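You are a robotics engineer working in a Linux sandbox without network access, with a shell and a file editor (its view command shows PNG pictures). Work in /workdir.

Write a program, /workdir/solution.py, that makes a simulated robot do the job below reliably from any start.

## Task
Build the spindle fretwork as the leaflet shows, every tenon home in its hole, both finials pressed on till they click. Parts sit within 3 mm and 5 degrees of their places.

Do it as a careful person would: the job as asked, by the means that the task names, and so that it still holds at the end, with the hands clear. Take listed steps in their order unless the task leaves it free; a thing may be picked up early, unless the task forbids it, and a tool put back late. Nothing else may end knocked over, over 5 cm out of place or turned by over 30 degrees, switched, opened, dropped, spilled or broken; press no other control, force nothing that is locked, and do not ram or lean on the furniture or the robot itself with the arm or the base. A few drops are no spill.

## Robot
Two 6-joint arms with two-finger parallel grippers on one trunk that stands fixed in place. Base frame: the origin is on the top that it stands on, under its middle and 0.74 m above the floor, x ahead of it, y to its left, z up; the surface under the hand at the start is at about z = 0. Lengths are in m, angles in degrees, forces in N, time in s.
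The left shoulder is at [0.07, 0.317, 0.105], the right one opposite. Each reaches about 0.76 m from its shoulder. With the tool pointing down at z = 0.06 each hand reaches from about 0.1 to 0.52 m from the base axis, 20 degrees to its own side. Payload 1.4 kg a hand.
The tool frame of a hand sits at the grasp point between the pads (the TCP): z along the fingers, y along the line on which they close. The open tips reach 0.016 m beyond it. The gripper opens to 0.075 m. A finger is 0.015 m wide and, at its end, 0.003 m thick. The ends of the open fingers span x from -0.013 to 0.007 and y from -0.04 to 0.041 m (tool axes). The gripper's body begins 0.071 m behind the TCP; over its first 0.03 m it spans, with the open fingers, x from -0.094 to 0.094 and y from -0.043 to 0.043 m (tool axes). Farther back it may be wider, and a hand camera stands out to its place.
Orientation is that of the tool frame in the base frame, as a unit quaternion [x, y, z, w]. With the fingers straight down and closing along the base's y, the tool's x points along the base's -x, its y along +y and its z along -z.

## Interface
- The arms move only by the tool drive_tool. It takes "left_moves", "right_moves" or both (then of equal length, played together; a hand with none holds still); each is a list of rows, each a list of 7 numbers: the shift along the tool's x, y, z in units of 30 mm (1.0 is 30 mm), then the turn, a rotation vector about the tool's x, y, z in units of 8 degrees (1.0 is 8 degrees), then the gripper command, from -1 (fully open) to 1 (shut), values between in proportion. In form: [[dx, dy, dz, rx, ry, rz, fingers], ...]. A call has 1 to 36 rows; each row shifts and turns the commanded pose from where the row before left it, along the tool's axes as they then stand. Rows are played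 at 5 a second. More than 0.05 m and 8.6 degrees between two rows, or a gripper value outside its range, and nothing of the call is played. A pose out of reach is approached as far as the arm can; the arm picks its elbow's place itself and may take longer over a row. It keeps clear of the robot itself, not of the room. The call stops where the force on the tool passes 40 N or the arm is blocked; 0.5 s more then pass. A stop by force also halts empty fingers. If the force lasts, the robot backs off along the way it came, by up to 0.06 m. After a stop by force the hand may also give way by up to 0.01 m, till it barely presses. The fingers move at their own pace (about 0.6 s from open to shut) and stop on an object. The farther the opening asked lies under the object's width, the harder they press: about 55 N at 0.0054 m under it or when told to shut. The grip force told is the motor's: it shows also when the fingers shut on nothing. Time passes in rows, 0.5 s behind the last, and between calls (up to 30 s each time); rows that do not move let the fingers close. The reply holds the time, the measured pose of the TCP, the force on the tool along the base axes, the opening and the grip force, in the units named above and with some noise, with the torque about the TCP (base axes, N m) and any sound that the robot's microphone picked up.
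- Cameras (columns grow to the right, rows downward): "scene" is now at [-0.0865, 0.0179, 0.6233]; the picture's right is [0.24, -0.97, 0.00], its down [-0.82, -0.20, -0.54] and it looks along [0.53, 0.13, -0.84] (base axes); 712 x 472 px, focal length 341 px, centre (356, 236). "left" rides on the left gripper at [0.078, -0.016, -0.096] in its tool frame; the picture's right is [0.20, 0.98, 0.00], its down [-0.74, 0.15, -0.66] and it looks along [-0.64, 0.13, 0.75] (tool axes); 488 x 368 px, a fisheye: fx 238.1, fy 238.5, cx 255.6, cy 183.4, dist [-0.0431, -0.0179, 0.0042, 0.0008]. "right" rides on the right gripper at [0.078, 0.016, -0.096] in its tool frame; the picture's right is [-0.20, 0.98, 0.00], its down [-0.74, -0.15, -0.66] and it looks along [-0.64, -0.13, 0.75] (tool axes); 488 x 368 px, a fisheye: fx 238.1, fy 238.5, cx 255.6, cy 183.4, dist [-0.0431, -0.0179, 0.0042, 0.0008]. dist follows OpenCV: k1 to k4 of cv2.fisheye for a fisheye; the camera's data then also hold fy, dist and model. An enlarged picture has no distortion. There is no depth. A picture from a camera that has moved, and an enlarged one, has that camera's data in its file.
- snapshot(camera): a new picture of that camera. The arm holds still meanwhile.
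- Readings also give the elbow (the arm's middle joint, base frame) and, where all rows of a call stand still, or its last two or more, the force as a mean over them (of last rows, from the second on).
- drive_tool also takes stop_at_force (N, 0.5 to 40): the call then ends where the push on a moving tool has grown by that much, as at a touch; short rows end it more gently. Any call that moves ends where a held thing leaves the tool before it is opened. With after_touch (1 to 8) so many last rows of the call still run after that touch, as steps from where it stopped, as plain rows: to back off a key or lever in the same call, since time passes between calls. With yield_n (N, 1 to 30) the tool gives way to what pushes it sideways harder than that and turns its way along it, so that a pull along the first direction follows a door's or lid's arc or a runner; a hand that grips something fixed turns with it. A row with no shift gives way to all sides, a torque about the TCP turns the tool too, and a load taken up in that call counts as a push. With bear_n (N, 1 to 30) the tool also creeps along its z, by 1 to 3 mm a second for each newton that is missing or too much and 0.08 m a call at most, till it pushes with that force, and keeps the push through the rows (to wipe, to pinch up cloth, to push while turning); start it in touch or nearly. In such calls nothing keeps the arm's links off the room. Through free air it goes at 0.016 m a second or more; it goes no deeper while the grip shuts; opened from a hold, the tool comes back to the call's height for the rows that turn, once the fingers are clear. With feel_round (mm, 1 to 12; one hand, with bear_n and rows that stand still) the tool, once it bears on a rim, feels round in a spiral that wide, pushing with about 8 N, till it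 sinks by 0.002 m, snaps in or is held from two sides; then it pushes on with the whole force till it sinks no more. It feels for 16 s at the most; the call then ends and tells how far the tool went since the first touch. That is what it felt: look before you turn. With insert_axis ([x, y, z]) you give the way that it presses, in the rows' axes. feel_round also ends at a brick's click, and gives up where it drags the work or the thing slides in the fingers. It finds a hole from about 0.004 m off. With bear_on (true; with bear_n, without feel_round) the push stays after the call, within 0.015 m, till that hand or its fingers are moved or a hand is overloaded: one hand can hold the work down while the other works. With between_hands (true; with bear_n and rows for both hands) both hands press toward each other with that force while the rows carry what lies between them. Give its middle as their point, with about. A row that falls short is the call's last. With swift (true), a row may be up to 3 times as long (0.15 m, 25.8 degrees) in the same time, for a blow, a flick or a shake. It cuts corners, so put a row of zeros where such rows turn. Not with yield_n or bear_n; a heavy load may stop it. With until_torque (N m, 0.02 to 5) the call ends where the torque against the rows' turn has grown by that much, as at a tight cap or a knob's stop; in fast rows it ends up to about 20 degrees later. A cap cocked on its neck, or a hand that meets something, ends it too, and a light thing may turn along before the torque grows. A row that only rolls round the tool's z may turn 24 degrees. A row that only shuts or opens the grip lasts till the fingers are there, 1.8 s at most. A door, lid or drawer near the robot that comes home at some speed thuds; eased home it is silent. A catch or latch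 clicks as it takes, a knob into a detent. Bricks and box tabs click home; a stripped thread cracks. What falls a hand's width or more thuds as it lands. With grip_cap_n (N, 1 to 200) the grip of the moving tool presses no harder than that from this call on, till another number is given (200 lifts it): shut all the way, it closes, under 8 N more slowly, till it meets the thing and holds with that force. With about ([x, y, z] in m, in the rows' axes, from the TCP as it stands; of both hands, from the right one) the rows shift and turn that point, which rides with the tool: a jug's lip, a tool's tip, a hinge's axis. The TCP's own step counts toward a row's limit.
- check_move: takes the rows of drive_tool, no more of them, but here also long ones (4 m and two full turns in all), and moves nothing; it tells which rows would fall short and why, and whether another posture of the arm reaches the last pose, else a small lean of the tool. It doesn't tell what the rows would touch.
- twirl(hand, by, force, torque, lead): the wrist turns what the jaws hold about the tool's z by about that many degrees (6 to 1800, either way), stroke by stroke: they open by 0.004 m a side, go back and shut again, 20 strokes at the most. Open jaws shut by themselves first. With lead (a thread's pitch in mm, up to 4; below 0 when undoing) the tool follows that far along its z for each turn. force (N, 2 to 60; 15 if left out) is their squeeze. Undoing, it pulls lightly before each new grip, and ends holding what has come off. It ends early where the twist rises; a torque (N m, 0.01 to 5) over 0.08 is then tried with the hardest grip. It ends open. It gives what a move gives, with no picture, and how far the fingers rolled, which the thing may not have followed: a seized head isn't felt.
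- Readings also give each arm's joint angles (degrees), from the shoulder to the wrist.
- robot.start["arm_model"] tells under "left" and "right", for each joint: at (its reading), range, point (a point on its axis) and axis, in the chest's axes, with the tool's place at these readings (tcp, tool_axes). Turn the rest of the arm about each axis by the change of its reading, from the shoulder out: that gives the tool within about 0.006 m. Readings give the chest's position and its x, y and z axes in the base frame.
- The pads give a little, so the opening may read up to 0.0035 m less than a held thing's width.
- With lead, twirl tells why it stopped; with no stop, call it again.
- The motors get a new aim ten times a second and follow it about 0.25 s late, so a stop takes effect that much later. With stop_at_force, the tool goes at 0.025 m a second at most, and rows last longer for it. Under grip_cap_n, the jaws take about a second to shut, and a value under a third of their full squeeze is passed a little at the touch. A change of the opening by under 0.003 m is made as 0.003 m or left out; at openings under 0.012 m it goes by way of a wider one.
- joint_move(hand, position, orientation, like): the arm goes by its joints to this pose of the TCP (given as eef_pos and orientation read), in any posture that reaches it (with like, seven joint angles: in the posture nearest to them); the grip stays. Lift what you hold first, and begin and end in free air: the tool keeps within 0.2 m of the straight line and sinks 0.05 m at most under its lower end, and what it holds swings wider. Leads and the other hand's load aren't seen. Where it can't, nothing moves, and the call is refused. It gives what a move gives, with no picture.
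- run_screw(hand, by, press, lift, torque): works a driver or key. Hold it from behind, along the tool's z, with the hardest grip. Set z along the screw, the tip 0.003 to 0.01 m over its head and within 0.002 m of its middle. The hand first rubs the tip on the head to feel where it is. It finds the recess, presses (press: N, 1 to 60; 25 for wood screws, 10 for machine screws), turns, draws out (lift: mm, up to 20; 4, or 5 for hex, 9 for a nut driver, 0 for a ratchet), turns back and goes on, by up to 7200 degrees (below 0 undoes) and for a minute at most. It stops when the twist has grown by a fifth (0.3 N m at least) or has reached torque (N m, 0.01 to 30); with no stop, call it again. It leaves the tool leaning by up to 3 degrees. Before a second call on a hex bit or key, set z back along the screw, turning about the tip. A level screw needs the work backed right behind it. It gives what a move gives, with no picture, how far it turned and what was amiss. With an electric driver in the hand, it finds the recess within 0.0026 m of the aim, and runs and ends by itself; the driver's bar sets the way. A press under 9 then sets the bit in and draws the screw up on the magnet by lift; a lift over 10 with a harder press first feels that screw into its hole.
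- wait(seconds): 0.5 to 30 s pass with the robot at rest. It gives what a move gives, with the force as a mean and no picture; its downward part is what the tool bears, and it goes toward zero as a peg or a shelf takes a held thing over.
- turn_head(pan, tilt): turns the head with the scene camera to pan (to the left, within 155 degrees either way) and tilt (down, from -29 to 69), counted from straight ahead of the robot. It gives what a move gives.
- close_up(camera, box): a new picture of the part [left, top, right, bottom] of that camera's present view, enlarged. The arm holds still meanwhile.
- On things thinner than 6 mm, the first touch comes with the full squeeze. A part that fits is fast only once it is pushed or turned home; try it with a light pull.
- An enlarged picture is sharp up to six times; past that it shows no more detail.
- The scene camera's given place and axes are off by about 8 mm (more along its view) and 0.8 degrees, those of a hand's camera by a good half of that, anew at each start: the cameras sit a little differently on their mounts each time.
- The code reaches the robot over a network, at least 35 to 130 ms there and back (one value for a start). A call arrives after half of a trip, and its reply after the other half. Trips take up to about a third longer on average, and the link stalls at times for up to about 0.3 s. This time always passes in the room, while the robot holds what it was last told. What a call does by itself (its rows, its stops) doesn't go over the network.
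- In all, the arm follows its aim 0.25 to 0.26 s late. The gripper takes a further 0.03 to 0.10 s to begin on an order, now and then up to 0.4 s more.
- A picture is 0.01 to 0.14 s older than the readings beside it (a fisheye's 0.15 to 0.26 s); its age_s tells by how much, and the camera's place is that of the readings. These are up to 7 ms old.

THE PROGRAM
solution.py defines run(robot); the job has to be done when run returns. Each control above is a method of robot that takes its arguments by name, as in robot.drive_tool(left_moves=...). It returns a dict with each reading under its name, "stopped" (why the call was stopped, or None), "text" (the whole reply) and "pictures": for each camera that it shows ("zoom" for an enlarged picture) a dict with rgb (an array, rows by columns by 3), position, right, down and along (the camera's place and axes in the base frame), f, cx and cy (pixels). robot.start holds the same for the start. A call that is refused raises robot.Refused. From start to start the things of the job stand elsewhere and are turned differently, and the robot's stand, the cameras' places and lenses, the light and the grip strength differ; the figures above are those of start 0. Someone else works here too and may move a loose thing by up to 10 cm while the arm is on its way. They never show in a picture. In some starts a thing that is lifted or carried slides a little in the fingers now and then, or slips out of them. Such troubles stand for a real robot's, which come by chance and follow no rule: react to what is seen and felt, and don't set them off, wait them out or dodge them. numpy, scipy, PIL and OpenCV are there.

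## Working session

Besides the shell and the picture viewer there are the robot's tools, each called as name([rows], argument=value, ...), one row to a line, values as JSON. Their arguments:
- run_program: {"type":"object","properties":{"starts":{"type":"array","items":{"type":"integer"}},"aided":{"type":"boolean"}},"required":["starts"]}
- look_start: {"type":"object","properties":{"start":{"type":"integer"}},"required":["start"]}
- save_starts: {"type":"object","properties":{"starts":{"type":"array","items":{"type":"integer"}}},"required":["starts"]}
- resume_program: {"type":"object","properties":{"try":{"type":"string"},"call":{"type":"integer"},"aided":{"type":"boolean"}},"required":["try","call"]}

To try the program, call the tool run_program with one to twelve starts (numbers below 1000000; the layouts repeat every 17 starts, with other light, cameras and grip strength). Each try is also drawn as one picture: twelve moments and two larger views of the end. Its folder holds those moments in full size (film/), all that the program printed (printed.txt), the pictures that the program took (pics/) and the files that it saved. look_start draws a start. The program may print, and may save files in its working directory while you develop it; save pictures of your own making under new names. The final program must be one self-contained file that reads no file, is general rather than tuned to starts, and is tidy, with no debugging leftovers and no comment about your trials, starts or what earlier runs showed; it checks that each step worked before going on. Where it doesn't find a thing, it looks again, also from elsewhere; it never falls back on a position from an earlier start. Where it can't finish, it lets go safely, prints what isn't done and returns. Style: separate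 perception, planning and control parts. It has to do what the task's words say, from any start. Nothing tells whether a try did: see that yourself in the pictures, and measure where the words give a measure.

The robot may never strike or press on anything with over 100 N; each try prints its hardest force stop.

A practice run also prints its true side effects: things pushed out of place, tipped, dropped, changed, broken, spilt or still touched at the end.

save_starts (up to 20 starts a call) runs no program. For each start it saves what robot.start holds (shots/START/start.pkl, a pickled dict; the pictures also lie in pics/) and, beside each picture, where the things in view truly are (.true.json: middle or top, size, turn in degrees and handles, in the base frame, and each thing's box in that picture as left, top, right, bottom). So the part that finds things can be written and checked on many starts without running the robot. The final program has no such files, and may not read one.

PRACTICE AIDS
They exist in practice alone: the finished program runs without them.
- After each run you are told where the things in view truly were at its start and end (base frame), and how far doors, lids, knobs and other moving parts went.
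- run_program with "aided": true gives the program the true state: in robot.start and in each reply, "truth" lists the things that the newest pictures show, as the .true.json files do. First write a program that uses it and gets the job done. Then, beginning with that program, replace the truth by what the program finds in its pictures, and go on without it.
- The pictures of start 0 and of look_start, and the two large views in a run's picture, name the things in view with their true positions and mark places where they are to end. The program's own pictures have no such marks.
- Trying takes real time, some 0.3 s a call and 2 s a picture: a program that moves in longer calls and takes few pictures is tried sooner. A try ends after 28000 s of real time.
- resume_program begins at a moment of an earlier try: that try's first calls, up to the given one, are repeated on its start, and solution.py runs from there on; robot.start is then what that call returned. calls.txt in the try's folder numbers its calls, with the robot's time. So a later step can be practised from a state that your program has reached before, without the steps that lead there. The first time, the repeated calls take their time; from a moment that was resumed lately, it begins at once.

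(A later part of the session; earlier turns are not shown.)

```bash
cd /workdir; cat src/c1_align.py src/c2_belief.py
```

```text
# ======================================================================================
# Perception: laying a shape over a picture
# ======================================================================================

def woodness(rgb):
    """How much redder than grey each colour is: near 0 on the table, 0.3 to 0.6 on wood."""
    return (2 * rgb[..., 0] - rgb[..., 1] - rgb[..., 2]) / (rgb.sum(-1) + 12)


def is_wood(redness):
    return np.clip((redness - 0.08) / 0.12, 0, 1)


class View:
    """A distortion-free picture. Points handed to it are in its camera's frame."""

    def __init__(self, picture, balance):
        self.focal, self.centre = picture["f"], np.array([picture["cx"], picture["cy"]])
        self.size = np.array(picture["rgb"].shape[1::-1])
        self.rgb = cv2.GaussianBlur(picture["rgb"].astype(np.float32), (0, 0), 0.9) * np.float32(balance)
        red, green, blue = cv2.split(self.rgb)
        self.colour = cv2.merge([(red + green + blue) / 3, 1.2 * (red - blue), 1.2 * (red - green)])
        self.traits = cv2.merge([np.log(self.colour[..., 0] + 10), woodness(self.rgb)])

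    def project(self, points):
        return points[..., :2] / np.maximum(points[..., 2:], 5 * MM) * self.focal + self.centre

    def holds(self, pixels, border=3):
        return ((pixels > border) & (pixels < self.size - 1 - border)).all(-1)

    @staticmethod
    def read(image, pixels):
        return cv2.remap(image, pixels.astype(np.float32), None, cv2.INTER_LINEAR, borderMode=cv2.BORDER_REPLICATE)

    def edge_likeness(self, pixels, normals, kinds, across):
        """From 0 to 1: how well the colours on both sides of each pixel suit an edge of that kind."""
        inner, outer, deep = (self.read(self.traits, pixels + k * across * normals) for k in (-1, 1, -2.5))
        darker, redder = inner[..., 0] - outer[..., 0], inner[..., 1] - outer[..., 1]
        contrast = np.tanh(np.hypot(darker / 0.25, redder / 0.15))
        parting = np.clip(redder / 0.15, 0, 1)
        likeness = np.where(kinds == OUTLINE, contrast * (0.6 + 0.4 * parting), 0.6 * contrast * (1 - 0.7 * parting))
        likeness = np.where(kinds == RIM, np.tanh(np.maximum(darker, 0) / 0.35), likeness)
        # Colour washes out at the very edge of a dark part and is lost in deep shadow.
        wood, black = is_wood(inner[..., 1]), np.clip((np.log(40) - inner[..., 0]) / 0.5, 0, 1)
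        may_be_wood = np.maximum(wood, 0.75 * np.maximum(is_wood(deep[..., 1]), black))
        return np.where(kinds == GREY, contrast * (1 - wood) * np.where(darker < 0, 1, 0.6), likeness * may_be_wood)


def camera_pose(picture):
    u, _, v = np.linalg.svd(np.c_[picture["right"], picture["down"], picture["along"]])
    return pose(u @ v, picture["position"])


class Trace:
    """The edges that a shape at pose T should show in a view; screens are (shape, pose) that may hide it."""

    def __init__(self, view, shape, T, screens=(), pitch=5.0):
        self.view, self.T = view, T
        eye = inverse(T)[:3, 3]
        self.scale = view.focal / max(np.linalg.norm(eye - shape.middle), 0.06)
        points, tangents, outward, kinds = shape.contour(eye, max(pitch / self.scale, shape.reach / 120))
        seen = carry(T, points)
        keep = (seen[:, 2] > 0.02) & view.holds(view.project(seen))
        self.share = keep.mean() if len(keep) else 0.0
        for screen, place in screens:
            back = inverse(place)
            keep[keep] = ~screen.hides(back[:3, 3], carry(back, seen[keep]), 1.2 * MM)
        self.open_share = keep.mean() if len(keep) else 0.0
        self.points, self.kinds, seen = points[keep], kinds[keep], seen[keep]
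        self.pixels = view.project(seen)
        along = unit(view.project(seen + 1e-4 * tangents[keep] @ T[:3, :3].T) - self.pixels)
        out = view.project(seen + 1e-4 * outward[keep] @ T[:3, :3].T) - self.pixels
        self.normals = along[:, ::-1] * [1, -1]
        self.normals *= np.where((self.normals * out).sum(1) < 0, -1, 1)[:, None]
        pull = np.c_[self.normals, -(self.normals * seen[:, :2]).sum(1) / seen[:, 2]] * view.focal / seen[:, 2:] @ T[:3, :3]
        self.slopes = np.c_[pull, np.cross(self.points, pull)]

    def __len__(self):
        return len(self.points)

    def likeness(self, poses, across, most=140):
        """Mean edge likeness of these edge points for each of many poses."""
        pick = slice(None, None, 1 + len(self) // most)
        scores = []
        for part in np.array_split(poses, 1 + len(poses) // 4000):
            pixels = self.view.project(self.points[pick] @ part[:, :3, :3].transpose(0, 2, 1) + part[:, None, :3, 3])
            score = self.view.edge_likeness(pixels, self.normals[pick], self.kinds[pick], across)
            scores.append(np.where(self.view.holds(pixels, 0), score, 0.2).mean(1))
        return np.concatenate(scores)

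    def find_edges(self, leeway):
        """For each edge point, the offset (pixels, outward) of the best edge near it and a weight."""
        view, rows = self.view, np.arange(len(self))
        t = np.arange(-int(2.5 * leeway) - 3, int(2.5 * leeway) + 4)
        normals = self.normals[:, None]
        line, side = self.pixels[:, None] + normals * t[:, None], normals[..., ::-1] * [1.5, -1.5]
        colours = sum(view.read(view.colour, line + k * side) for k in (-1, 0, 1))
        steep = np.linalg.norm(colours[:, 2:] - colours[:, :-2], axis=2)
        peaks = (steep[:, 1:-1] >= steep[:, 2:]) & (steep[:, 1:-1] > steep[:, :-2])
        sharp = np.tanh(steep[:, 1:-1] / (colours[:, 2:-2, 0] + 40) / 0.1)
        merit = peaks * sharp * view.edge_likeness(line[:, 2:-2], normals, self.kinds[:, None], 2.5 + view.focal / 2500)
        best = (merit * np.exp(-0.5 * (t[2:-2] / leeway) ** 2)).argmax(1)
        a, b, c = (steep[rows, best + k] for k in range(3))
        return t[best + 2] + np.clip(0.5 * (a - c) / np.minimum(a - 2 * b + c, -1e-6), -1, 1), np.tanh(merit[rows, best] / 0.3)


class Fit:
    """A shape's pose T in a view, with what the edges alone say about its change from the anchor pose."""

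    def __init__(self, T, anchor=None, information=None, pull=None, quality=0.0, edges=0, surprise=0.0, open_share=0.0):
        self.T, self.anchor, self.information, self.pull = T, anchor, information, pull
        self.quality, self.edges, self.surprise, self.open_share = quality, edges, surprise, open_share

    @property
    def merit(self):
        return self.quality - 0.004 * self.surprise

    @property
    def in_sight(self):
        return self.edges >= 25

    @property
    def good(self):
        return self.in_sight and self.quality > 0.55 and self.surprise < 25

    @property
    def fair(self):
        return self.in_sight and self.quality > 0.42 and self.surprise < 12


def many_poses(T, changes):
    poses = np.tile(np.eye(4), (len(changes), 1, 1))
    poses[:, :3, :3], poses[:, :3, 3] = Rotation.from_rotvec(changes[:, 3:]).as_matrix(), changes[:, :3]
    return T @ poses


def search(trace, cov):
    """Likely poses around the traced one, by a random search that narrows; also the leeway left (pixels)."""
    values, vectors = np.linalg.eigh(cov)
    root = vectors * np.sqrt(np.maximum(values, 0))
    effect, mix = np.linalg.eigh(root.T @ trace.slopes.T @ trace.slopes @ root / len(trace))
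    effect, modes = np.sqrt(np.maximum(effect, 1e-9)), root @ mix
    level = effect.max()
    if level < 2.5:
        return [trace.T], max(2.0, 1.5 * level)
    rng = np.random.default_rng(0)
    kept, draws = np.zeros((1, 6)), int(np.clip(12 * np.prod(np.maximum(effect / 6, 1)), 400, 4000))
    while level > 1.5:
        noise = rng.normal(size=(draws, 6)) * np.minimum(1.3 * level / effect, 1.3) * (effect > 0.7)
        trial = np.r_[kept, kept[np.arange(draws) % len(kept)] + noise]
        across = float(np.clip(level / 2, 2, max(2, 3.5 * MM * trace.scale)))
        score = trace.likeness(many_poses(trace.T, trial @ modes.T), across) - 0.003 * (trial ** 2).sum(1)
        kept, level = [], level * 0.55
        for candidate in trial[np.argsort(-score)[:150]]:
            if len(kept) < 8 and all(np.linalg.norm((candidate - other) * effect) > 0.7 * level + 2 for other in kept):
                kept.append(candidate)
        kept, draws = np.array(kept), 500
    return list(many_poses(trace.T, kept[:3] @ modes.T)), 4.0


def refine(view, shape, expected, cov, T, screens, leeway):
    """Pulls the pose T onto the nearest edges, held by the expected pose and its covariance."""
    stiffness = np.zeros((7, 7))
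    stiffness[:6, :6], stiffness[6, 6] = np.linalg.inv(cov + spread(0.01, 0.001)), 1 / 0.3 ** 2
    for leeway in (leeway, leeway, 0.7 * leeway + 0.5, 2.2, 1.8, 1.5):
        trace = Trace(view, shape, T, screens)
        if len(trace) < 12:
            return Fit(T)
        offsets, merit = trace.find_edges(leeway)
        slopes = np.c_[trace.slopes, np.isin(trace.kinds, (OUTLINE, GREY))]
        gone, step = np.r_[pose_log(inverse(expected) @ T), 0], np.zeros(7)
        noise = np.hypot(0.3, 0.06 * MM * trace.scale) * np.sqrt(max(1, len(trace) / 80))
        for _ in range(5):
            weights = merit / (1 + ((offsets - slopes @ step) / (0.45 * leeway)) ** 2) ** 1.5 / noise ** 2
            information = (slopes.T * weights) @ slopes
            step = np.linalg.solve(information + stiffness, (slopes.T * weights) @ offsets - stiffness @ gone)
        T = T @ pose_exp(step[:6])
    pull = (slopes.T * weights) @ offsets
    bias = information[:6, 6] / (information[6, 6] + stiffness[6, 6])
    telling = np.where((trace.kinds == CREASE) | (trace.kinds == RIM) & isinstance(shape, Turned), 0.2, 1.0)
    close = np.abs(offsets - slopes @ step) < 0.9 + 0.1 * MM * trace.scale
    total = (gone + step)[:6]
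    return Fit(T, trace.T, information[:6, :6] - np.outer(bias, information[6, :6]), pull[:6] - bias * pull[6],
               np.average(close * merit, weights=telling), len(trace), total @ stiffness[:6, :6] @ total, trace.open_share)


def align(view, shape, expected, cov, screens=()):
    """The best fit of a shape that is expected at some pose, give or take the covariance."""
    target = carry(expected, shape.middle)

    def in_the_way(screen, T):
        middle = carry(T, screen.middle)
        along = np.clip(middle @ target / (target @ target), 0, 1)
        return np.linalg.norm(middle - along * target) < screen.reach + shape.reach + 0.02

    screens = [screen for screen in screens if in_the_way(*screen)]
    trace = Trace(view, shape, expected, screens)
    if len(trace) < 12:
        return Fit(expected)
    roam = cov.copy()
    if isinstance(shape, Turned):
        roam[5], roam[:, 5] = 0, 0
    starts, leeway = search(trace, roam)
    return max((refine(view, shape, expected, cov, T, screens, leeway) for T in starts), key=lambda fit: fit.merit)


# ======================================================================================
# Perception: what the program believes
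# ======================================================================================

class Unknown:
    """Six numbers that are being estimated: a pose or a set of joint angles."""

    def __init__(self, value, first_row):
        self.value, self.rows = value, np.arange(first_row, first_row + 6)

    def nudged(self, change):
        return self.value + change if self.value.ndim == 1 else self.value @ pose_exp(change)


class Table:
    """The frame that everything else is counted from."""

    unknowns = ()

    @staticmethod
    def pose():
        return np.eye(4)


TABLE = Table()


def relative(frame, other):
    """The pose of other as seen from frame."""
    return inverse(frame.pose()) @ other.pose()


class Belief:
    """One Kalman filter over the errors of arms and cameras and the places of all things."""

    def __init__(self):
        self.unknowns, self.cov = [], np.zeros((0, 0))

    def add(self, value, cov):
        self.unknowns.append(Unknown(value, len(self.cov)))
        self.cov = np.pad(self.cov, (0, 6))
        self.loosen(self.unknowns[-1], cov)
        return self.unknowns[-1]

    def loosen(self, unknown, cov):
        self.cov[np.ix_(unknown.rows, unknown.rows)] += cov

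    def fade(self, unknown, share, cov):
        """Keeps only that share of what is known; the rest returns to the covariance given."""
        self.cov[unknown.rows] *= share
        self.cov[:, unknown.rows] *= share
        self.loosen(unknown, (1 - share ** 2) * cov)

    def linearise(self, frame, other):
        """The relative pose of two frames and how it changes with each unknown."""
        T, slopes = relative(frame, other), np.zeros((6, len(self.cov)))
        back = inverse(T)
        for unknown in set(frame.unknowns) ^ set(other.unknowns):
            value = unknown.value
            for row, change in zip(unknown.rows, np.eye(6) * 1e-6):
                unknown.value = unknown.nudged(change)
                slopes[:, row] = pose_log(back @ relative(frame, other)) / 1e-6
                unknown.value = value
        return T, slopes

    def predict(self, frame, other):
        T, slopes = self.linearise(frame, other)
        return T, slopes @ self.cov @ slopes.T

    def fuse(self, frame, other, anchor, information, pull):
        """Takes in a measurement of the relative pose, given as information and pull about the anchor pose."""
        before, total = [unknown.value for unknown in self.unknowns], np.zeros(len(self.cov))
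        for _ in range(3):
            T, slopes = self.linearise(frame, other)
            gain = self.cov @ slopes.T @ np.linalg.inv(np.eye(6) + information @ slopes @ self.cov @ slopes.T)
            total = gain @ (pull - information @ (pose_log(inverse(anchor) @ T) - slopes @ total))
            for unknown, value in zip(self.unknowns, before):
                unknown.value = value
                unknown.value = unknown.nudged(total[unknown.rows])
        self.cov -= gain @ information @ slopes @ self.cov
        self.cov = (self.cov + self.cov.T) / 2

    def bring_down(self, frame, thing):
        """Takes it as known that a thing stands at no height in that frame."""
        T, information = relative(frame, thing), np.diag([0, 0, 1, 0, 0, 0]) / (0.3 * MM) ** 2
        self.fuse(frame, thing, T, information, -T[2, 3] * information[2])

    def hand_over(self, thing, parent):
        """From now on the thing rides on another parent; it stays where it is."""
        thing.place.value, slopes = self.linearise(parent, thing)
        thing.parent = parent
        self.cov[thing.place.rows] = slopes @ self.cov
        self.cov[:, thing.place.rows] = self.cov @ slopes.T

    def set_down(self, thing, parent, place, cov):
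        """Forgets where the thing was and takes it to be at that place on its parent."""
        thing.parent, thing.place.value = parent, place
        self.fade(thing.place, 0.0, cov)


class Thing:
    """A part or a rack, at some place on its parent: the table, another thing or a hand."""

    def __init__(self, kind, parent, place):
        self.kind, self.shape, self.parent, self.place = kind, SHAPES[kind], parent, place
        self.home, self.clicked, self.moved_aside, self.presses, self.balks = False, False, False, 0, 0

    @property
    def unknowns(self):
        return self.parent.unknowns + (self.place,)

    def pose(self):
        return self.parent.pose() @ self.place.value

    def middle(self):
        return carry(self.pose(), self.shape.middle)

    def outline(self, low=-1.0):
        """Points in the table's frame that span the thing; of a rod, only from that height on."""
        shape = self.shape
        if isinstance(shape, Bar):
            points = itertools.product(np.linspace(-1, 1, 12) * shape.half[0], (-shape.half[1], shape.half[1]), (0, shape.size[2]))
        else:
            heights = np.linspace(max(low, shape.low), shape.high, 8)
            points = [shape.radius * heading(a * np.pi / 3) + height * UP for a in range(6) for height in heights]
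        return carry(self.pose(), list(points))

    def ends(self):
        """The points of the thing's frame that lead the way into its seat."""
        return self.shape.holes[[0, -1]] * [1, 1, 0] if isinstance(self.shape, Bar) else self.shape.low * UP[None]

    def rides_on(self, frame):
        return self.parent is frame or isinstance(self.parent, Thing) and self.parent.rides_on(frame)


class Arm:
    """Where a tool truly is: its readings, plus joint offsets, a shifted foot and a drift that comes with moving."""

    DRIFT = spread(1.4, 0.28)

    def __init__(self, belief, side, readings):
        self.belief, self.side, self.gap, self.learnt = belief, side, readings[side + "_finger_gap"], False
        self.offsets = belief.add(np.zeros(6), np.diag(np.array([1.0, 1.0, 1.2, 3.2, 1.8, 3.0]) * DEG) ** 2)
        self.foot = belief.add(pose(p=arm_foot(side)), spread((16, 7, 7), (0.35, 0.6, 0.1)))
        self.drift = belief.add(np.eye(4), self.DRIFT)
        self.unknowns = (self.offsets, self.foot, self.drift)
        # These errors largely cancel at the finger tips in a working posture.
        self.joints = AT_WORK
        belief.fuse(TABLE, self, self.pose(), np.diag([1, 1, 1, 0, 0, 0]) / (6 * MM) ** 2, np.zeros(6))
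        self.joints = joints_for(side, self.read_tool(readings))

    def read_tool(self, readings):
        turn = Rotation.from_quat(readings[self.side + "_orientation"]).as_matrix()
        return pose(turn, readings[self.side + "_eef_pos"])

    def reading(self):
        return tool_pose(self.side, self.joints)

    def moved_to(self, reading):
        joints = joints_for(self.side, reading)
        if joints is not None:
            share = np.exp(-np.linalg.norm(joints - self.joints) / (45 * DEG))
            self.drift.value = blend(np.eye(4), self.drift.value, share)
            self.belief.fade(self.drift, share, self.DRIFT)
            self.joints = joints

    def footing(self):
        return self.foot.value @ pose(p=-arm_foot(self.side))

    def pose(self):
        return self.footing() @ tool_pose(self.side, self.joints + self.offsets.value) @ self.drift.value

    def joints_at(self, T):
        """The joint readings at which the tool truly has pose T, or None."""
        joints = joints_for(self.side, inverse(self.footing()) @ T @ inverse(self.drift.value))
        return None if joints is None else joints - self.offsets.value

    def balls_at(self, joints, gap, load=()):
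        centres, radii = arm_balls(self.side, joints + self.offsets.value, gap, load)
        return carry(self.footing(), centres), radii

    def body(self, joints=None):
        centres, radii = self.balls_at(self.joints if joints is None else joints, self.gap)
        return Cloud(np.c_[centres[0], radii])


class Camera:
    """A camera on a hand, or the scene camera on the table's frame, a little off its told place."""

    def __init__(self, belief, name, picture, parent):
        self.name, self.parent, self.lens = name, parent, picture
        self.size = np.array(picture["rgb"].shape[1::-1])
        self.balance = None
        self.told = camera_pose(picture) if parent is TABLE else inverse(parent.reading()) @ camera_pose(picture)
        self.mount = belief.add(self.told, spread((6, 6, 13), 0.6) if parent is TABLE else spread((3.2, 3.2, 7), 0.35))
        self.unknowns = parent.unknowns + (self.mount,)
        self.fingers = None if parent is TABLE else Thing("fingers", parent, belief.add(np.eye(4), spread((0.4, 0.3, 0.7), 0.15)))

    def pose(self):
        return self.parent.pose() @ self.mount.value

    def pixels(self, points):
        """Where points of the camera's frame lie in its plain picture."""
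        lens, aside = self.lens, np.linalg.norm(points[..., :2], axis=-1, keepdims=True) + 1e-9
        angle = np.arctan2(aside, points[..., 2:])
        if lens.get("model") == "fisheye":
            angle = np.minimum(angle, 80 * DEG)
            out = angle * (1 + sum(k * angle ** (2 * n + 2) for n, k in enumerate(lens["dist"])))
        else:
            out = np.tan(np.minimum(angle, 85 * DEG))
        return points[..., :2] / aside * out * lens["f"] + [lens["cx"], lens["cy"]]

    def covers(self, points):
        pixels = self.pixels(points)
        ahead = points[..., 2] > np.cos(52 * DEG) * np.linalg.norm(points, axis=-1)
        return ((pixels > 2) & (pixels < self.size - 2)).all(-1) & ahead


class World:
    """The arms, the cameras, the things found so far, the spots that they have covered and the tool poses that failed."""

    def __init__(self, start):
        self.belief, self.things, self.ground, self.failures = Belief(), [], [], []
        self.arms = {side: Arm(self.belief, side, start) for side in SIDES}
        self.cameras = {name: Camera(self.belief, name, start["pictures"][name], self.arms.get(name, TABLE))
                        for name in ("scene", *SIDES)}

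    def add(self, kind, parent, place, cov):
        self.things.append(Thing(kind, parent, self.belief.add(place, cov)))
        return self.things[-1]

    def forget(self, thing):
        self.things = [other for other in self.things if other is not thing and not other.rides_on(thing)]

    def carry_over(self, riders, old, new):
        """Puts what rode on a bar on that bar as it was found anew, which may be end for end; failing that, as it was."""
        if new is None:
            self.things.append(old)
            new = old
        turn = pose(rot_z(np.pi if relative(old, new)[0, 0] < 0 else 0))
        for rider in riders:
            if rider.parent is old:
                rider.parent, rider.place.value = new, turn @ rider.place.value
        self.things += riders

    def all_of(self, *kinds):
        return [thing for thing in self.things if thing.kind in kinds]

    def all_on(self, parent):
        return [thing for thing in self.things if thing.parent is parent]

    def free_parts(self, kind):
        return [part for part in self.all_of(kind) if part.parent is TABLE or part.parent in self.all_of("rack")]

    def riders(self, frame):
        return [thing for thing in self.things if thing.rides_on(frame)]

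    def screens(self, camera, but=None):
        """All that may block the view of that camera: (shape, pose in the camera's frame)."""
        back = inverse(camera.pose())
        return [(thing.shape, back @ thing.pose()) for thing in self.things if thing is not but] + self.arm_screens(camera)

    def arm_screens(self, camera):
        back, found = inverse(camera.pose()), []
        for arm in self.arms.values():
            if arm is camera.parent:
                found += [(hull, back @ arm.pose()) for hull in finger_hulls(arm.gap)]
            else:
                found.append((arm.body(), back))
        return found
```

```bash
cd /workdir; cat src/c3_eyes.py src/c4_find.py
```

```text
# ======================================================================================
# Perception: looking at known things
# ======================================================================================

CELL = 2.5 * MM
WORK_AREA = np.stack(np.meshgrid(np.arange(0.02, 0.58, CELL), np.arange(-0.36, 0.64, CELL), 0, indexing="ij"), -1)[:, :, 0]
IN_HOLE = spread((0.2, 0.2, 0.1), (0.2, 0.2, 0.01))
LEANING = respread(spread(0.1, (1.2, 1.2, 0)), pose(p=10 * MM * UP))


def on_table(shape, T, shift, turn):
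    """The covariance of a shape at pose T that may have been slid (mm) and turned (degrees) on the table."""
    return respread(spread((shift, shift, 0), (0, 0, turn)), pose(T[:3, :3], -T[:3, :3] @ shape.middle))


def slid(thing, shift, turn):
    return on_table(thing.shape, thing.pose(), shift, turn)


def in_fingers(thing, shift, turn):
    """The covariance of a held thing that may have slid (mm) and swivelled (degrees) between the pads."""
    return respread(spread((shift, 0.05 * shift, shift), (0.1 * turn, turn, 0.1 * turn)), thing.place.value)


def unscreened(camera, points, chosen, screens):
    """Those of the chosen points (table frame) that no screen hides from the camera."""
    points, chosen = carry(inverse(camera.pose()), points), chosen.copy()
    for screen, T in screens:
        local = carry(inverse(T), points[chosen])
        chosen[chosen] = ~screen.hides(inverse(T)[:3, 3], local, 4 * MM) & (screen.distance(local) > 4 * MM)
    return chosen


def verdict(sightings):
    """True if any view showed a thing, else False if one should have, else None."""
    return True if True in sightings else False if False in sightings else None


class Eyes:
    """Takes enlarged pictures and corrects the belief by them."""

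    def __init__(self, robot, world):
        self.robot, self.world, self.belief = robot, world, world.belief

    def shoot(self, camera, points, pad=8 * MM):
        """An enlarged picture of those of the points (table frame) that the camera covers, or None."""
        points = carry(inverse(camera.pose()), np.reshape(points, (-1, 3)))
        points = points[camera.covers(points)]
        if not len(points):
            return None
        pixels, pad = camera.pixels(points), pad * camera.lens["f"] / np.linalg.norm(points, axis=1, keepdims=True)
        return self.shoot_box(camera, (pixels - pad).min(0), (pixels + pad).max(0))

    def shoot_box(self, camera, low, high):
        middle, half = (low + high) / 2, np.maximum((high - low) / 2, camera.size / 16)
        box = np.r_[np.maximum(middle - half, 0), np.minimum(middle + half, camera.size)]
        picture = self.robot.close_up(camera=camera.name, box=[float(edge) for edge in box])["pictures"]["zoom"]
        if camera.balance is None:
            camera.balance = self.white_balance(View(picture, np.ones(3)), camera)
        return View(picture, camera.balance)

    def overview(self, camera):
        """A picture of as much of the work area as the camera has before it."""
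        if camera.parent is TABLE:
            return self.shoot(camera, WORK_AREA[::10, ::10])
        return self.shoot_box(camera, camera.size * (0.22, 0), camera.size * (0.82, 0.66))

    @staticmethod
    def sample(view, camera, points):
        """The colours at a grid of points in the table's frame, and which of them lie within the view."""
        points = carry(inverse(camera.pose()), points)
        pixels = view.project(points)
        return view.read(view.rgb, pixels), view.holds(pixels) & (points[..., 2] > 0.05)

    def white_balance(self, view, camera):
        """The gains that make the table grey: it is what most of the lighter part of the work area shows."""
        colours, shown = self.sample(view, camera, WORK_AREA[::3, ::3])
        shown = unscreened(camera, WORK_AREA[::3, ::3], shown, self.world.screens(camera))
        colours = colours[shown & (colours.max(-1) < 250)]
        if len(colours) < 50:
            return np.ones(3)
        lightness = colours.mean(1, keepdims=True) + 1
        return 1 / np.median((colours / lightness)[lightness[:, 0] >= np.percentile(lightness, 40)], axis=0)

    def fit(self, view, camera, thing, leeway=None):
        expected, cov = self.belief.predict(camera, thing)
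        cov = cov + spread(0.3, 0.15) + (0 if leeway is None else leeway)
        return align(view, thing.shape, expected, cov, self.world.screens(camera, thing))

    def try_out(self, view, camera, parent, guesses, screens):
        """The fit of each guess (kind, place on the parent, covariance), none of which is taken into the belief."""
        base, base_cov = self.belief.predict(camera, parent)
        return [align(view, SHAPES[kind], base @ place, respread(base_cov, place) + cov + spread(0.3, 0.15), screens)
                for kind, place, cov in guesses]

    def accept(self, camera, thing, fit):
        """Takes a fit into the belief, allowing for what the shapes and the edges cannot tell exactly."""
        sight = thing.shape.middle - inverse(fit.anchor)[:3, 3]
        floor = spread(0.08, 0.03 if isinstance(thing.shape, Bar) else 0.08 * 0.1 / thing.shape.reach)
        floor[:3, :3] += np.outer(sight, sight) * (0.0002 / thing.shape.reach ** 0.7) ** 2
        soften = np.linalg.inv(np.eye(6) + fit.information @ floor)
        self.belief.fuse(camera, thing, fit.anchor, soften @ fit.information, soften @ fit.pull)

    def observe(self, view, camera, thing, leeways=()):
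        """Seeks the thing where it should be, then with each leeway. True or False: seen or not. None: out of sight."""
        fits = []
        for leeway in (None, *leeways):
            fits.append(self.fit(view, camera, thing, leeway))
            if not fits[-1].in_sight:
                return None
            if fits[-1].good:
                if leeway is not None:
                    self.belief.loosen(thing.place, leeway)
                self.accept(camera, thing, fits[-1])
                return True
        if fits[0].fair and leeways and fits[0].quality > max(fit.quality for fit in fits) - 0.05:
            self.accept(camera, thing, fits[0])
            return True
        return False

    def observe_fingers(self, view, camera):
        """Finds how a hand's camera sits on its mount from the outline of the fully open fingers."""
        expected, cov = self.belief.predict(camera, camera.fingers)
        fit = align(view, camera.fingers.shape, expected, cov + spread(0.2, 0.1))
        if fit.good and fit.quality > 0.7:
            self.accept(camera, camera.fingers, fit)

    def observe_setting(self, view, camera, base, part):
        """Takes the bearings from the bar that a base stands on and from what it carries near a part; tells if any is seen."""
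        if base is TABLE:
            return True
        while base.parent is not TABLE:
            base = base.parent
        sightings = [self.observe(view, camera, base, [slid(base, 3, 2)])]
        riders = [rider for rider in self.world.riders(base) if rider is not part]
        riders.sort(key=lambda rider: rider.shape.distance(carry(inverse(rider.pose()), [part.middle()]))[0])
        for rider in riders[:None if isinstance(part.shape, Bar) else 3]:
            sightings.append(self.observe(view, camera, rider, [LEANING] if rider.kind in RODS else []))
        return verdict(sightings)

    def gauge(self, view, camera, part, seat):
        """Finds how high above its seat a part stands. True or False: seen or plainly not there. None: cannot tell."""
        play = spread((0.3, 0.3, 3), (1.2, 1.2, 0.15))
        guesses = [(part.kind, shifted(seat.place, height * UP), play) for height in np.arange(0, seat.stroke + 3 * MM, 6 * MM)]
        fits = self.try_out(view, camera, seat.base, guesses, self.world.screens(camera, part))
        fit, (_, place, _) = max(zip(fits, guesses), key=lambda pair: pair[0].merit if pair[0].in_sight else 0)
        if fit.good and fit.quality > 0.62:
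            self.belief.set_down(part, seat.base, place, play)
            self.accept(camera, part, fit)
            return True
        return False if fit.quality < 0.4 and all(fit.in_sight and fit.open_share > 0.4 for fit in fits) else None


# ======================================================================================
# Perception: finding things that are not known yet
# ======================================================================================

def bar_spots(wood, shape, count=3):
    """The likeliest poses of a bar in a map of the work area that holds 1 for wood, -1 for none and 0 for unseen."""
    wood = cv2.resize(wood.astype(np.float32), None, fx=0.5, fy=0.5, interpolation=cv2.INTER_AREA)
    reach = int((shape.reach + 30 * MM) / (2 * CELL))
    grid = np.stack(np.mgrid[-reach:reach + 1, -reach:reach + 1], -1) * 2 * CELL
    yaws, scores = np.arange(0, 180, 3) * DEG, []
    for yaw in yaws:
        beyond = np.abs(grid @ rot_z(yaw)[:2, :2]) - shape.half[:2]
        ring = np.abs(beyond.max(-1) - 18 * MM) < 7 * MM
        zones = ((beyond.max(-1) < 0, 0.5), (ring & (beyond[..., 0] < 0), -0.35), (ring & (beyond[..., 1] < 0), -0.15))
        kernel = sum(weight * zone / zone.sum() for zone, weight in zones)
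        scores.append(cv2.filter2D(wood, -1, kernel, borderType=cv2.BORDER_CONSTANT))
    best, spots = np.max(scores, axis=0), []
    while len(spots) < count and best.max() > 0.3:
        row, col = np.unravel_index(best.argmax(), best.shape)
        yaw = yaws[np.argmax([score[row, col] for score in scores])]
        spots.append(pose(rot_z(yaw), WORK_AREA[0, 0] + CELL * np.array([2 * row + 0.5, 2 * col + 0.5, 0])))
        cv2.circle(best, (int(col), int(row)), 6, 0, -1)
    return spots


def resting(kind, middle, lean, yaw, shift, turn):
    """A guess at a part on the table with its axis leaning from upright: (kind, place, covariance)."""
    shape, R = SHAPES[kind], rot_z(yaw) @ rot_y(lean)
    depth = (shape.profile[:, 0] * np.sin(lean) - shape.profile[:, 1] * np.cos(lean)).max()
    T = pose(R, (middle - R @ shape.middle) * [1, 1, 0] + depth * UP)
    tipping = 14 if kind == "ball" and lean else 2.5 if kind in RODS else 0.5
    tipped = respread(spread(2 if kind in RODS else 0.2, (tipping, tipping, 0)), pose(p=-shape.middle))
    return kind, T, on_table(shape, T, shift, turn) + tipped


def guesses_at(spot, length, bearing):
    """What a patch of wood of that length may be, in rounds from the usual to the rare."""
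    if length > 85 * MM:
        return [[resting(kind, spot, 90 * DEG, bearing + flip, 10, 4) for kind in RODS for flip in (0, np.pi)]]
    yaws = np.arange(0, 360, 30) * DEG
    return [[resting("ball", spot, 0, 0, 6, 0)] + [resting("finial", spot, 90 * DEG, yaw, 6, 12) for yaw in yaws],
            [resting("finial", spot, 0, 0, 6, 0)]
            + [resting("ball", spot, lean * DEG, yaw, 6, 0) for lean in (30, 60, 88) for yaw in yaws[::1 + (lean == 30)]]]


class Finder:
    """Makes out the parts of the kit among whatever else is on the table."""

    def __init__(self, eyes):
        self.eyes, self.world, self.leads = eyes, eyes.world, []

    def wood_map(self, view, camera, height):
        """For each cell of the work area at that height: 1 for wood not yet accounted for, -1 for none, 0 for unseen."""
        points, eye = WORK_AREA + height * UP, camera.pose()[:3, 3]
        colours, shown = self.eyes.sample(view, camera, points)
        shown = unscreened(camera, points, shown, self.world.arm_screens(camera))
        red, green, blue = np.moveaxis(colours, -1, 0)
        wood = shown & (is_wood(woodness(colours)) > 0.5) & (red - green > 0.3 * (red - blue)) & (green > 0.42 * red)
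        behind = eye + (points - eye) * eye[2] / (eye[2] - height)
        return 2.0 * unscreened(camera, behind, wood, self.world.screens(camera)) - shown

    def adopt(self, camera, parent, guess, fit):
        kind, place, cov = guess
        thing = self.world.add(kind, parent, place, cov)
        self.eyes.accept(camera, thing, fit)
        if parent is TABLE:
            self.world.ground += list(thing.outline()[:, :2])
        return thing

    def find_bar(self, view, camera, kind):
        """Seeks a rail or a rack in an overview and makes sure of it in a closer picture."""
        shape, choices = SHAPES[kind], []
        for T in bar_spots(self.wood_map(view, camera, shape.half[2]), shape):
            guess = (kind, T, on_table(shape, T, 11, 4) + spread(0.05, 0.02))
            choices.append((self.fit_bar(view, camera, guess).merit, guess))
        for _, guess in sorted(choices, key=lambda choice: -choice[0])[:2]:
            closer = self.eyes.shoot(camera, carry(guess[1], shape.corners), 25 * MM)
            fit = closer and self.fit_bar(closer, camera, guess)
            if fit and fit.good and fit.quality > 0.72 and fit.open_share > 0.15:
                return self.adopt(camera, TABLE, guess, fit)
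        return None

    def fit_bar(self, view, camera, guess):
        kind, T, _ = guess
        screens = self.world.screens(camera)
        if kind == "rack":
            screens += [(SHAPES["post"], inverse(camera.pose()) @ T @ pose(p=hole)) for hole in SHAPES[kind].holes]
        return self.eyes.try_out(view, camera, TABLE, [guess], screens)[0]

    def patches(self, view, camera):
        """Patches of wood in an overview that have the size of a part: (spot on the table, length, bearing)."""
        height, found = 12 * MM, []
        wood = (self.wood_map(view, camera, height) > 0).astype(np.uint8)
        wood = cv2.morphologyEx(cv2.morphologyEx(wood, cv2.MORPH_CLOSE, np.ones((3, 3))), cv2.MORPH_OPEN, np.ones((3, 3)))
        count, labels = cv2.connectedComponents(wood)
        for label in range(1, count):
            cells = WORK_AREA[labels == label]
            if 150 * MM ** 2 < len(cells) * CELL ** 2 < 7000 * MM ** 2:
                axis = np.linalg.eigh(np.cov(cells.T))[1][:, 2]
                along = (cells - cells.mean(0)) @ axis
                length, spot = np.ptp(along), cells.mean(0) + axis * (along.min() + along.max()) / 2
                ends = (-1, 1) if 55 * MM < length <= 85 * MM else (0,)
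                found += [(spot + end * axis * (length / 2 - 18 * MM), length, np.arctan2(axis[1], axis[0]))
                          for end in ends if length < 220 * MM]
        return found

    def find_loose(self, view, camera, kinds):
        """Takes a closer picture of each patch of wood in an overview and adopts those that are parts of these kinds.

        A patch that fits well but is too far away to be sure of is kept as a lead."""
        for spot, length, bearing in self.patches(view, camera):
            rounds = guesses_at(spot, length, bearing)
            if not any(guess[0] in kinds for guess in rounds[0]):
                continue
            closer = self.eyes.shoot(camera, [spot + 12 * MM * UP], max(length / 2, 25 * MM) + 25 * MM)
            choices = []
            for guesses in rounds if closer else ():
                fits = self.eyes.try_out(closer, camera, TABLE, guesses, self.world.screens(camera))
                choices += [(fit, guess) for fit, guess in zip(fits, guesses) if fit.good and fit.open_share > 0.5]
                if any(fit.merit > 0.8 for fit, _ in choices):
                    break
            if choices:
                fit, guess = max(choices, key=lambda choice: choice[0].merit)
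                if fit.merit > 0.72 and fit.edges >= 55:
                    self.adopt(camera, TABLE, guess, fit)
                elif fit.merit > 0.65:
                    self.leads.append(spot)

    def rod_scores(self, view, camera, rod):
        """How well each kind of rod fits where this one stands, in a list that is empty if too little is in sight."""
        guesses = [(kind, rod.place.value, spread(0.4, 0.5)) for kind in RODS]
        fits = self.eyes.try_out(view, camera, rod.parent, guesses, self.world.screens(camera, rod))
        return [[fit.merit for fit in fits]] if all(fit.in_sight and fit.open_share > 0.45 for fit in fits) else []


def rod_kind(scores):
    """The kind of rod that the scores of some views speak for; None for an empty hole."""
    mean = np.mean(scores, axis=0) if scores else np.zeros(len(RODS))
    return RODS[mean.argmax()] if mean.max() > 0.5 else None


def is_clear(scores):
    if not scores:
        return False
    second, best = np.sort(np.mean(scores, axis=0))[-2:]
    return best < 0.35 or best > 0.65 and best - second > 0.08 or len(scores) >= 3
```

```bash
cd /workdir; cat exp/dev.py exp/watch.py
```

```text
# ---- dev wrapper ----
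import pickle, time, base64, zlib
np.set_printoptions(precision=1,suppress=True,linewidth=200)
NAMES={'wide bottom rail':'bottom rail','narrow top rail':'top rail','drilled offcut':'rack','dark end post':'post','turned spindle':'spindle','low collar dowel':'low dowel','high collar dowel':'high dowel','drilled ball':'ball','acorn finial':'finial'}
LOG=open('log.txt','w')
def log(*a): print('#%d'%Spy.calls,*a,file=LOG,flush=True)
class Spy:
    clock=0; calls=0; truth=[]; pics=0; cur=None; last=None
    def __init__(s,robot): s._r=robot; s.start=robot.start; s.Refused=robot.Refused; Spy.truth=robot.start.get('truth') or []
    def __getattr__(s,n):
        f=getattr(s._r,n)
        def g(**k):
            r=f(**k); Spy.calls+=1
            if r.get('truth'): Spy.truth=r['truth']
            Spy.clock=r.get('clock',Spy.clock)
            extra=[l for l in r['text'].split('\n') if l.strip() and not l.startswith(('left_','right_','chest','stops so far','head','left j','right j','clock'))]
            if n=='drive_tool' and extra: log('!!',extra)
            return r
        return g
def _flush():
    if Spy.cur is not None:
        n,img,txt,_=Spy.cur
        for i,t in enumerate(txt[:14]): cv2.putText(img,t,(3,12+13*i),0,0.42,(255,255,255),1,cv2.LINE_AA)
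        cv2.imwrite('ov%04d.jpg'%n,img[...,::-1],[1,88]); Spy.cur=None
_shoot=Eyes.shoot_box
def shoot_box(self,camera,low,high):
    _flush(); v=_shoot(self,camera,low,high); Spy.pics+=1
    Spy.cur=(Spy.calls,((np.clip(v.rgb,0,255)/255.)**0.75*255).astype(np.uint8).copy(),['#%d %s f%d'%(Spy.calls,camera.name,v.focal)],v); return v
Eyes.shoot_box=shoot_box
def _paint(view,kind,f,screens,t):
    if Spy.cur and Spy.cur[3] is view:
        Spy.cur[2].append(t); tr=Trace(view,SHAPES[kind],f.T,screens)
        for q in tr.pixels: cv2.circle(Spy.cur[1],tuple(np.round(q*16).astype(int)),11,(0,255,0) if f.good else (255,0,0),-1,cv2.LINE_AA,4)
_fit=Eyes.fit
def fit(self,view,camera,thing,leeway=None):
    f=_fit(self,view,camera,thing,leeway)
    if f.in_sight:
        d=pose_log(inverse(relative(camera,thing))@f.T)
        t='%s%s q%.2f n%d s%.0f d%.1f/%.1f'%(thing.kind,'' if leeway is None else '+',f.quality,f.edges,f.surprise,np.linalg.norm(d[:3]+np.cross(d[3:],thing.shape.middle))/MM,np.linalg.norm(d[3:])/DEG)
        log('   fit',camera.name[0],t,'' if f.good else 'NO'); _paint(view,thing.kind,f,self.world.screens(camera,thing),t)
    return f
Eyes.fit=fit
_try=Eyes.try_out
def try_out(self,view,camera,parent,guesses,screens):
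    fits=_try(self,view,camera,parent,guesses,screens); k=int(np.argmax([f.merit for f in fits])); f=fits[k]
    by={}
    for g,x in zip(guesses,fits): by[g[0]]=max(by.get(g[0],-9),x.merit)
    t='%s q%.2f n%d s%.0f o%.2f'%(guesses[k][0],f.quality,f.edges,f.surprise,f.open_share)
    log('   try',camera.name[0],t,(camera.pose()@f.T)[:3,3]/MM,' '.join('%s:%.2f'%(a[:4],b) for a,b in by.items()) if len(by)>1 else '','' if f.good else 'NO'); _paint(view,guesses[k][0],f,screens,t)
    return fits
Eyes.try_out=try_out
def show_truth(*kinds):
    log('truth',[(NAMES[t['name']],t['centre'],t['tilt'],t['yaw']) for t in Spy.truth if NAMES.get(t['name']) in kinds])
def show_cal(w,side):
    a=w.arms[side]; c=w.cameras[side]; sd=np.sqrt(np.diag(w.belief.cov))
    log('cal',side,'off',a.offsets.value/DEG,sd[a.offsets.rows]/DEG,'mount',pose_log(inverse(c.told)@c.mount.value)/np.repeat([MM,DEG],3),sd[c.mount.rows][:3]/MM)
def tilt_of(g): return round((180-np.degrees(np.arctan2(g.tool[0,2],g.tool[2,2]))+180)%360-180)
def compare(w,truth):
    out=[]; left=list(w.things)
    for t in {(t['name'],tuple(t['centre'])):t for t in truth if t['name'] in NAMES}.values():
        c=[x for x in left if x.kind==NAMES[t['name']] and np.linalg.norm(x.middle()-t['centre'])<.03]
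        if c: x=min(c,key=lambda x:np.linalg.norm(x.middle()-t['centre'])); left.remove(x); out.append('%s %.0f'%(x.kind[:4],np.linalg.norm(x.middle()-t['centre'])/MM))
        else: out.append('MISSING %s %s'%(t['name'],t['centre']))
    return ', '.join(out+['EXTRA %s %s'%(x.kind,x.middle()/MM) for x in left if x.kind!='rack'])
# ---- recorder ----
REC={'fits':[],'joints':[]}
_align=align
def _desc(sh):
    for k,v in SHAPES.items():
        if v is sh: return k
    return ('cloud',sh.balls.astype(np.float32)) if isinstance(sh,Cloud) else ('hull',sh.corners.astype(np.float32))
def align(view,shape,expected,cov,screens=()):
    f=_align(view,shape,expected,cov,screens)
    if f.in_sight:
        import inspect; who=[fr.function for fr in inspect.stack(0)[1:7]]
        if 'find_loose' not in who or f.merit>.6:
            REC['fits'].append(dict(call=Spy.calls,pic=Spy.pics,kind=_desc(shape),expected=expected,cov=cov,screens=[(_desc(s),T) for s,T in screens if not isinstance(s,Cloud) or len(REC['fits'])<0],T=f.T,q=f.quality,s=f.surprise,who=who,balance=getattr(view,'bal',None)))
    return f
_vi=View.__init__
def _vinit(s,p,b): _vi(s,p,b); s.bal=b
View.__init__=_vinit
_play=Hand.play
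def play(s,readings,rest=1,start=None,**o):
    if not hasattr(s,'cmd'): s.cmd=s.arm.reading()
    if len(readings): s.cmd=s.cmd@inverse(s.arm.reading() if start is None else start)@readings[-1]
    _play(s,readings,rest,start,**o)
    import inspect
    REC['joints'].append((Spy.calls,s.side,joints_for(s.side,s.cmd),s.arm.joints,s.force(),len(readings),rest,[fr.function for fr in inspect.stack(0)[1:4]],joints_for(s.side,readings[-1]) if len(readings) else None))
Hand.play=play
def save_rec(): pickle.dump(REC,open('rec.pkl','wb'))


def wrap(cls,name,before=None,after=None):
    f=getattr(cls,name)
    def g(self,*a,**k):
        if before: before(self,*a,**k)
        try: r=f(self,*a,**k)
        except Trouble as t:
            if not getattr(t,'logged',0): t.logged=1; log('TROUBLE in',name,t)
            raise
        if after: after(r,self,*a,**k)
        return r
    setattr(cls,name,g)
def pl(p): return '%s %s tilt%d w%d merit %.1f at %s'%(p.arm.side,p.part.kind,tilt_of(p.grip),p.grip.width/MM,p.merit,p.part.middle()/MM)
def near_truth(part):
    c=[t for t in Spy.truth if NAMES.get(t['name'])==part.kind]
    if not c: return ''
    t=min(c,key=lambda t:np.linalg.norm(part.middle()-t['centre']))
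    return 'TRUE %s tilt %s'%(np.array(t['centre'])/MM,t.get('tilt'))
wrap(Job,'advance',lambda s,k,h:log('== advance',k,h,'t=%.0f'%Spy.clock))
wrap(Job,'get_ready',lambda s:log('== get_ready'),lambda r,s:log('RESULT',compare(s.world,Spy.truth)))
wrap(Job,'review',lambda s:log('== review'),lambda r,s:log('open',r[:3]))
wrap(Job,'move_aside',lambda s,p,seat,l:log('move_aside',p.kind,'early' if l is not s.world else ''))
wrap(Survey,'learn_arm',lambda s,h:log('learn',h.side),lambda r,s,h:show_cal(s.world,h.side))
wrap(Survey,'search',lambda s,k:log('search',{a:len(s.world.all_of(a)) for a,b in k.items() if len(s.world.all_of(a))<b}))
def _picked(r,s,h,p):
    log('picked gap %.1f'%(h.arm.gap/MM),'off',(carry(p.part.place.value,carry(p.tool,p.grip.contact))-p.grip.contact)/MM,'axis %.1f'%(angle_between(p.part.place.value[:3,2],inverse(p.tool)[:3,2])/DEG))
wrap(Handling,'pick',lambda s,h,p:log('pick',pl(p)),_picked)
class P: seated=None; steps=[]; seat=None
def _put(s,h,seat,p): P.seat=seat; log('put',pl(p),'->',seat.pose()[:3,3]/MM)
wrap(Handling,'put',_put)
wrap(Handling,'press',lambda s,h,seat,p:log('press',pl(p)))
wrap(Handling,'line_up')
def _held(r,s,h,part,base=TABLE):
    seat=P.seat
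    if base is not TABLE: log('  over seat',carry(relative(seat,part),part.ends()).ravel()/MM,'lean %.1f'%(angle_between(seat.pose()[:3,2],part.pose()[:3,2])/DEG),'doubt %.1f'%(np.sqrt(np.trace(s.belief.predict(seat,part)[1][:2,:2]))/MM))
wrap(Handling,'sight_held',None,_held)
wrap(Handling,'judge',None,lambda r,s,v,c,part,seat:log('  judge',c.name,part.kind,r,'h',seat.heights_of(part)/MM,'tip',carry(seat.error_of(part),143*MM*UP)[:2]/MM if part.kind in RODS else '','home',part.home,'clicked' if part.clicked else '',near_truth(part)))
def _push0(s,seated,point,end,firm,most): P.seated,P.point,P.steps=seated,point,[]
wrap(Hand,'push',_push0,lambda r,s,seated,point,end,firm,most:log('  push end %.1f firm %.0f most %.0f -> %.1f |'%(end/MM,firm,most,r/MM),' '.join(P.steps)))
def _re(r,s,a,b):
    m=s.miss(P.seated,P.point)/MM; m=m[m[:,2].argmax()]; P.steps.append('%.1f:%.0fN(%.0f,%.0f;%.0f)'%(m[2],s.force(),m[0],m[1],angle_between(s.arm.pose()[:3,2],P.seated[:3,2])/DEG))
wrap(Hand,'reaim',None,_re)
wrap(Hand,'travel_to')
def main(robot,body):
    robot=Spy(robot); t0=time.process_time(); J=Job(robot)
    try: body(J)
    except Exception:
        import traceback; log(traceback.format_exc()); print(traceback.format_exc()[-600:])
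    _flush(); save_rec(); print('calls %d pics %d clock %.0f cpu %.0f'%(Spy.calls,Spy.pics,Spy.clock,time.process_time()-t0))
```

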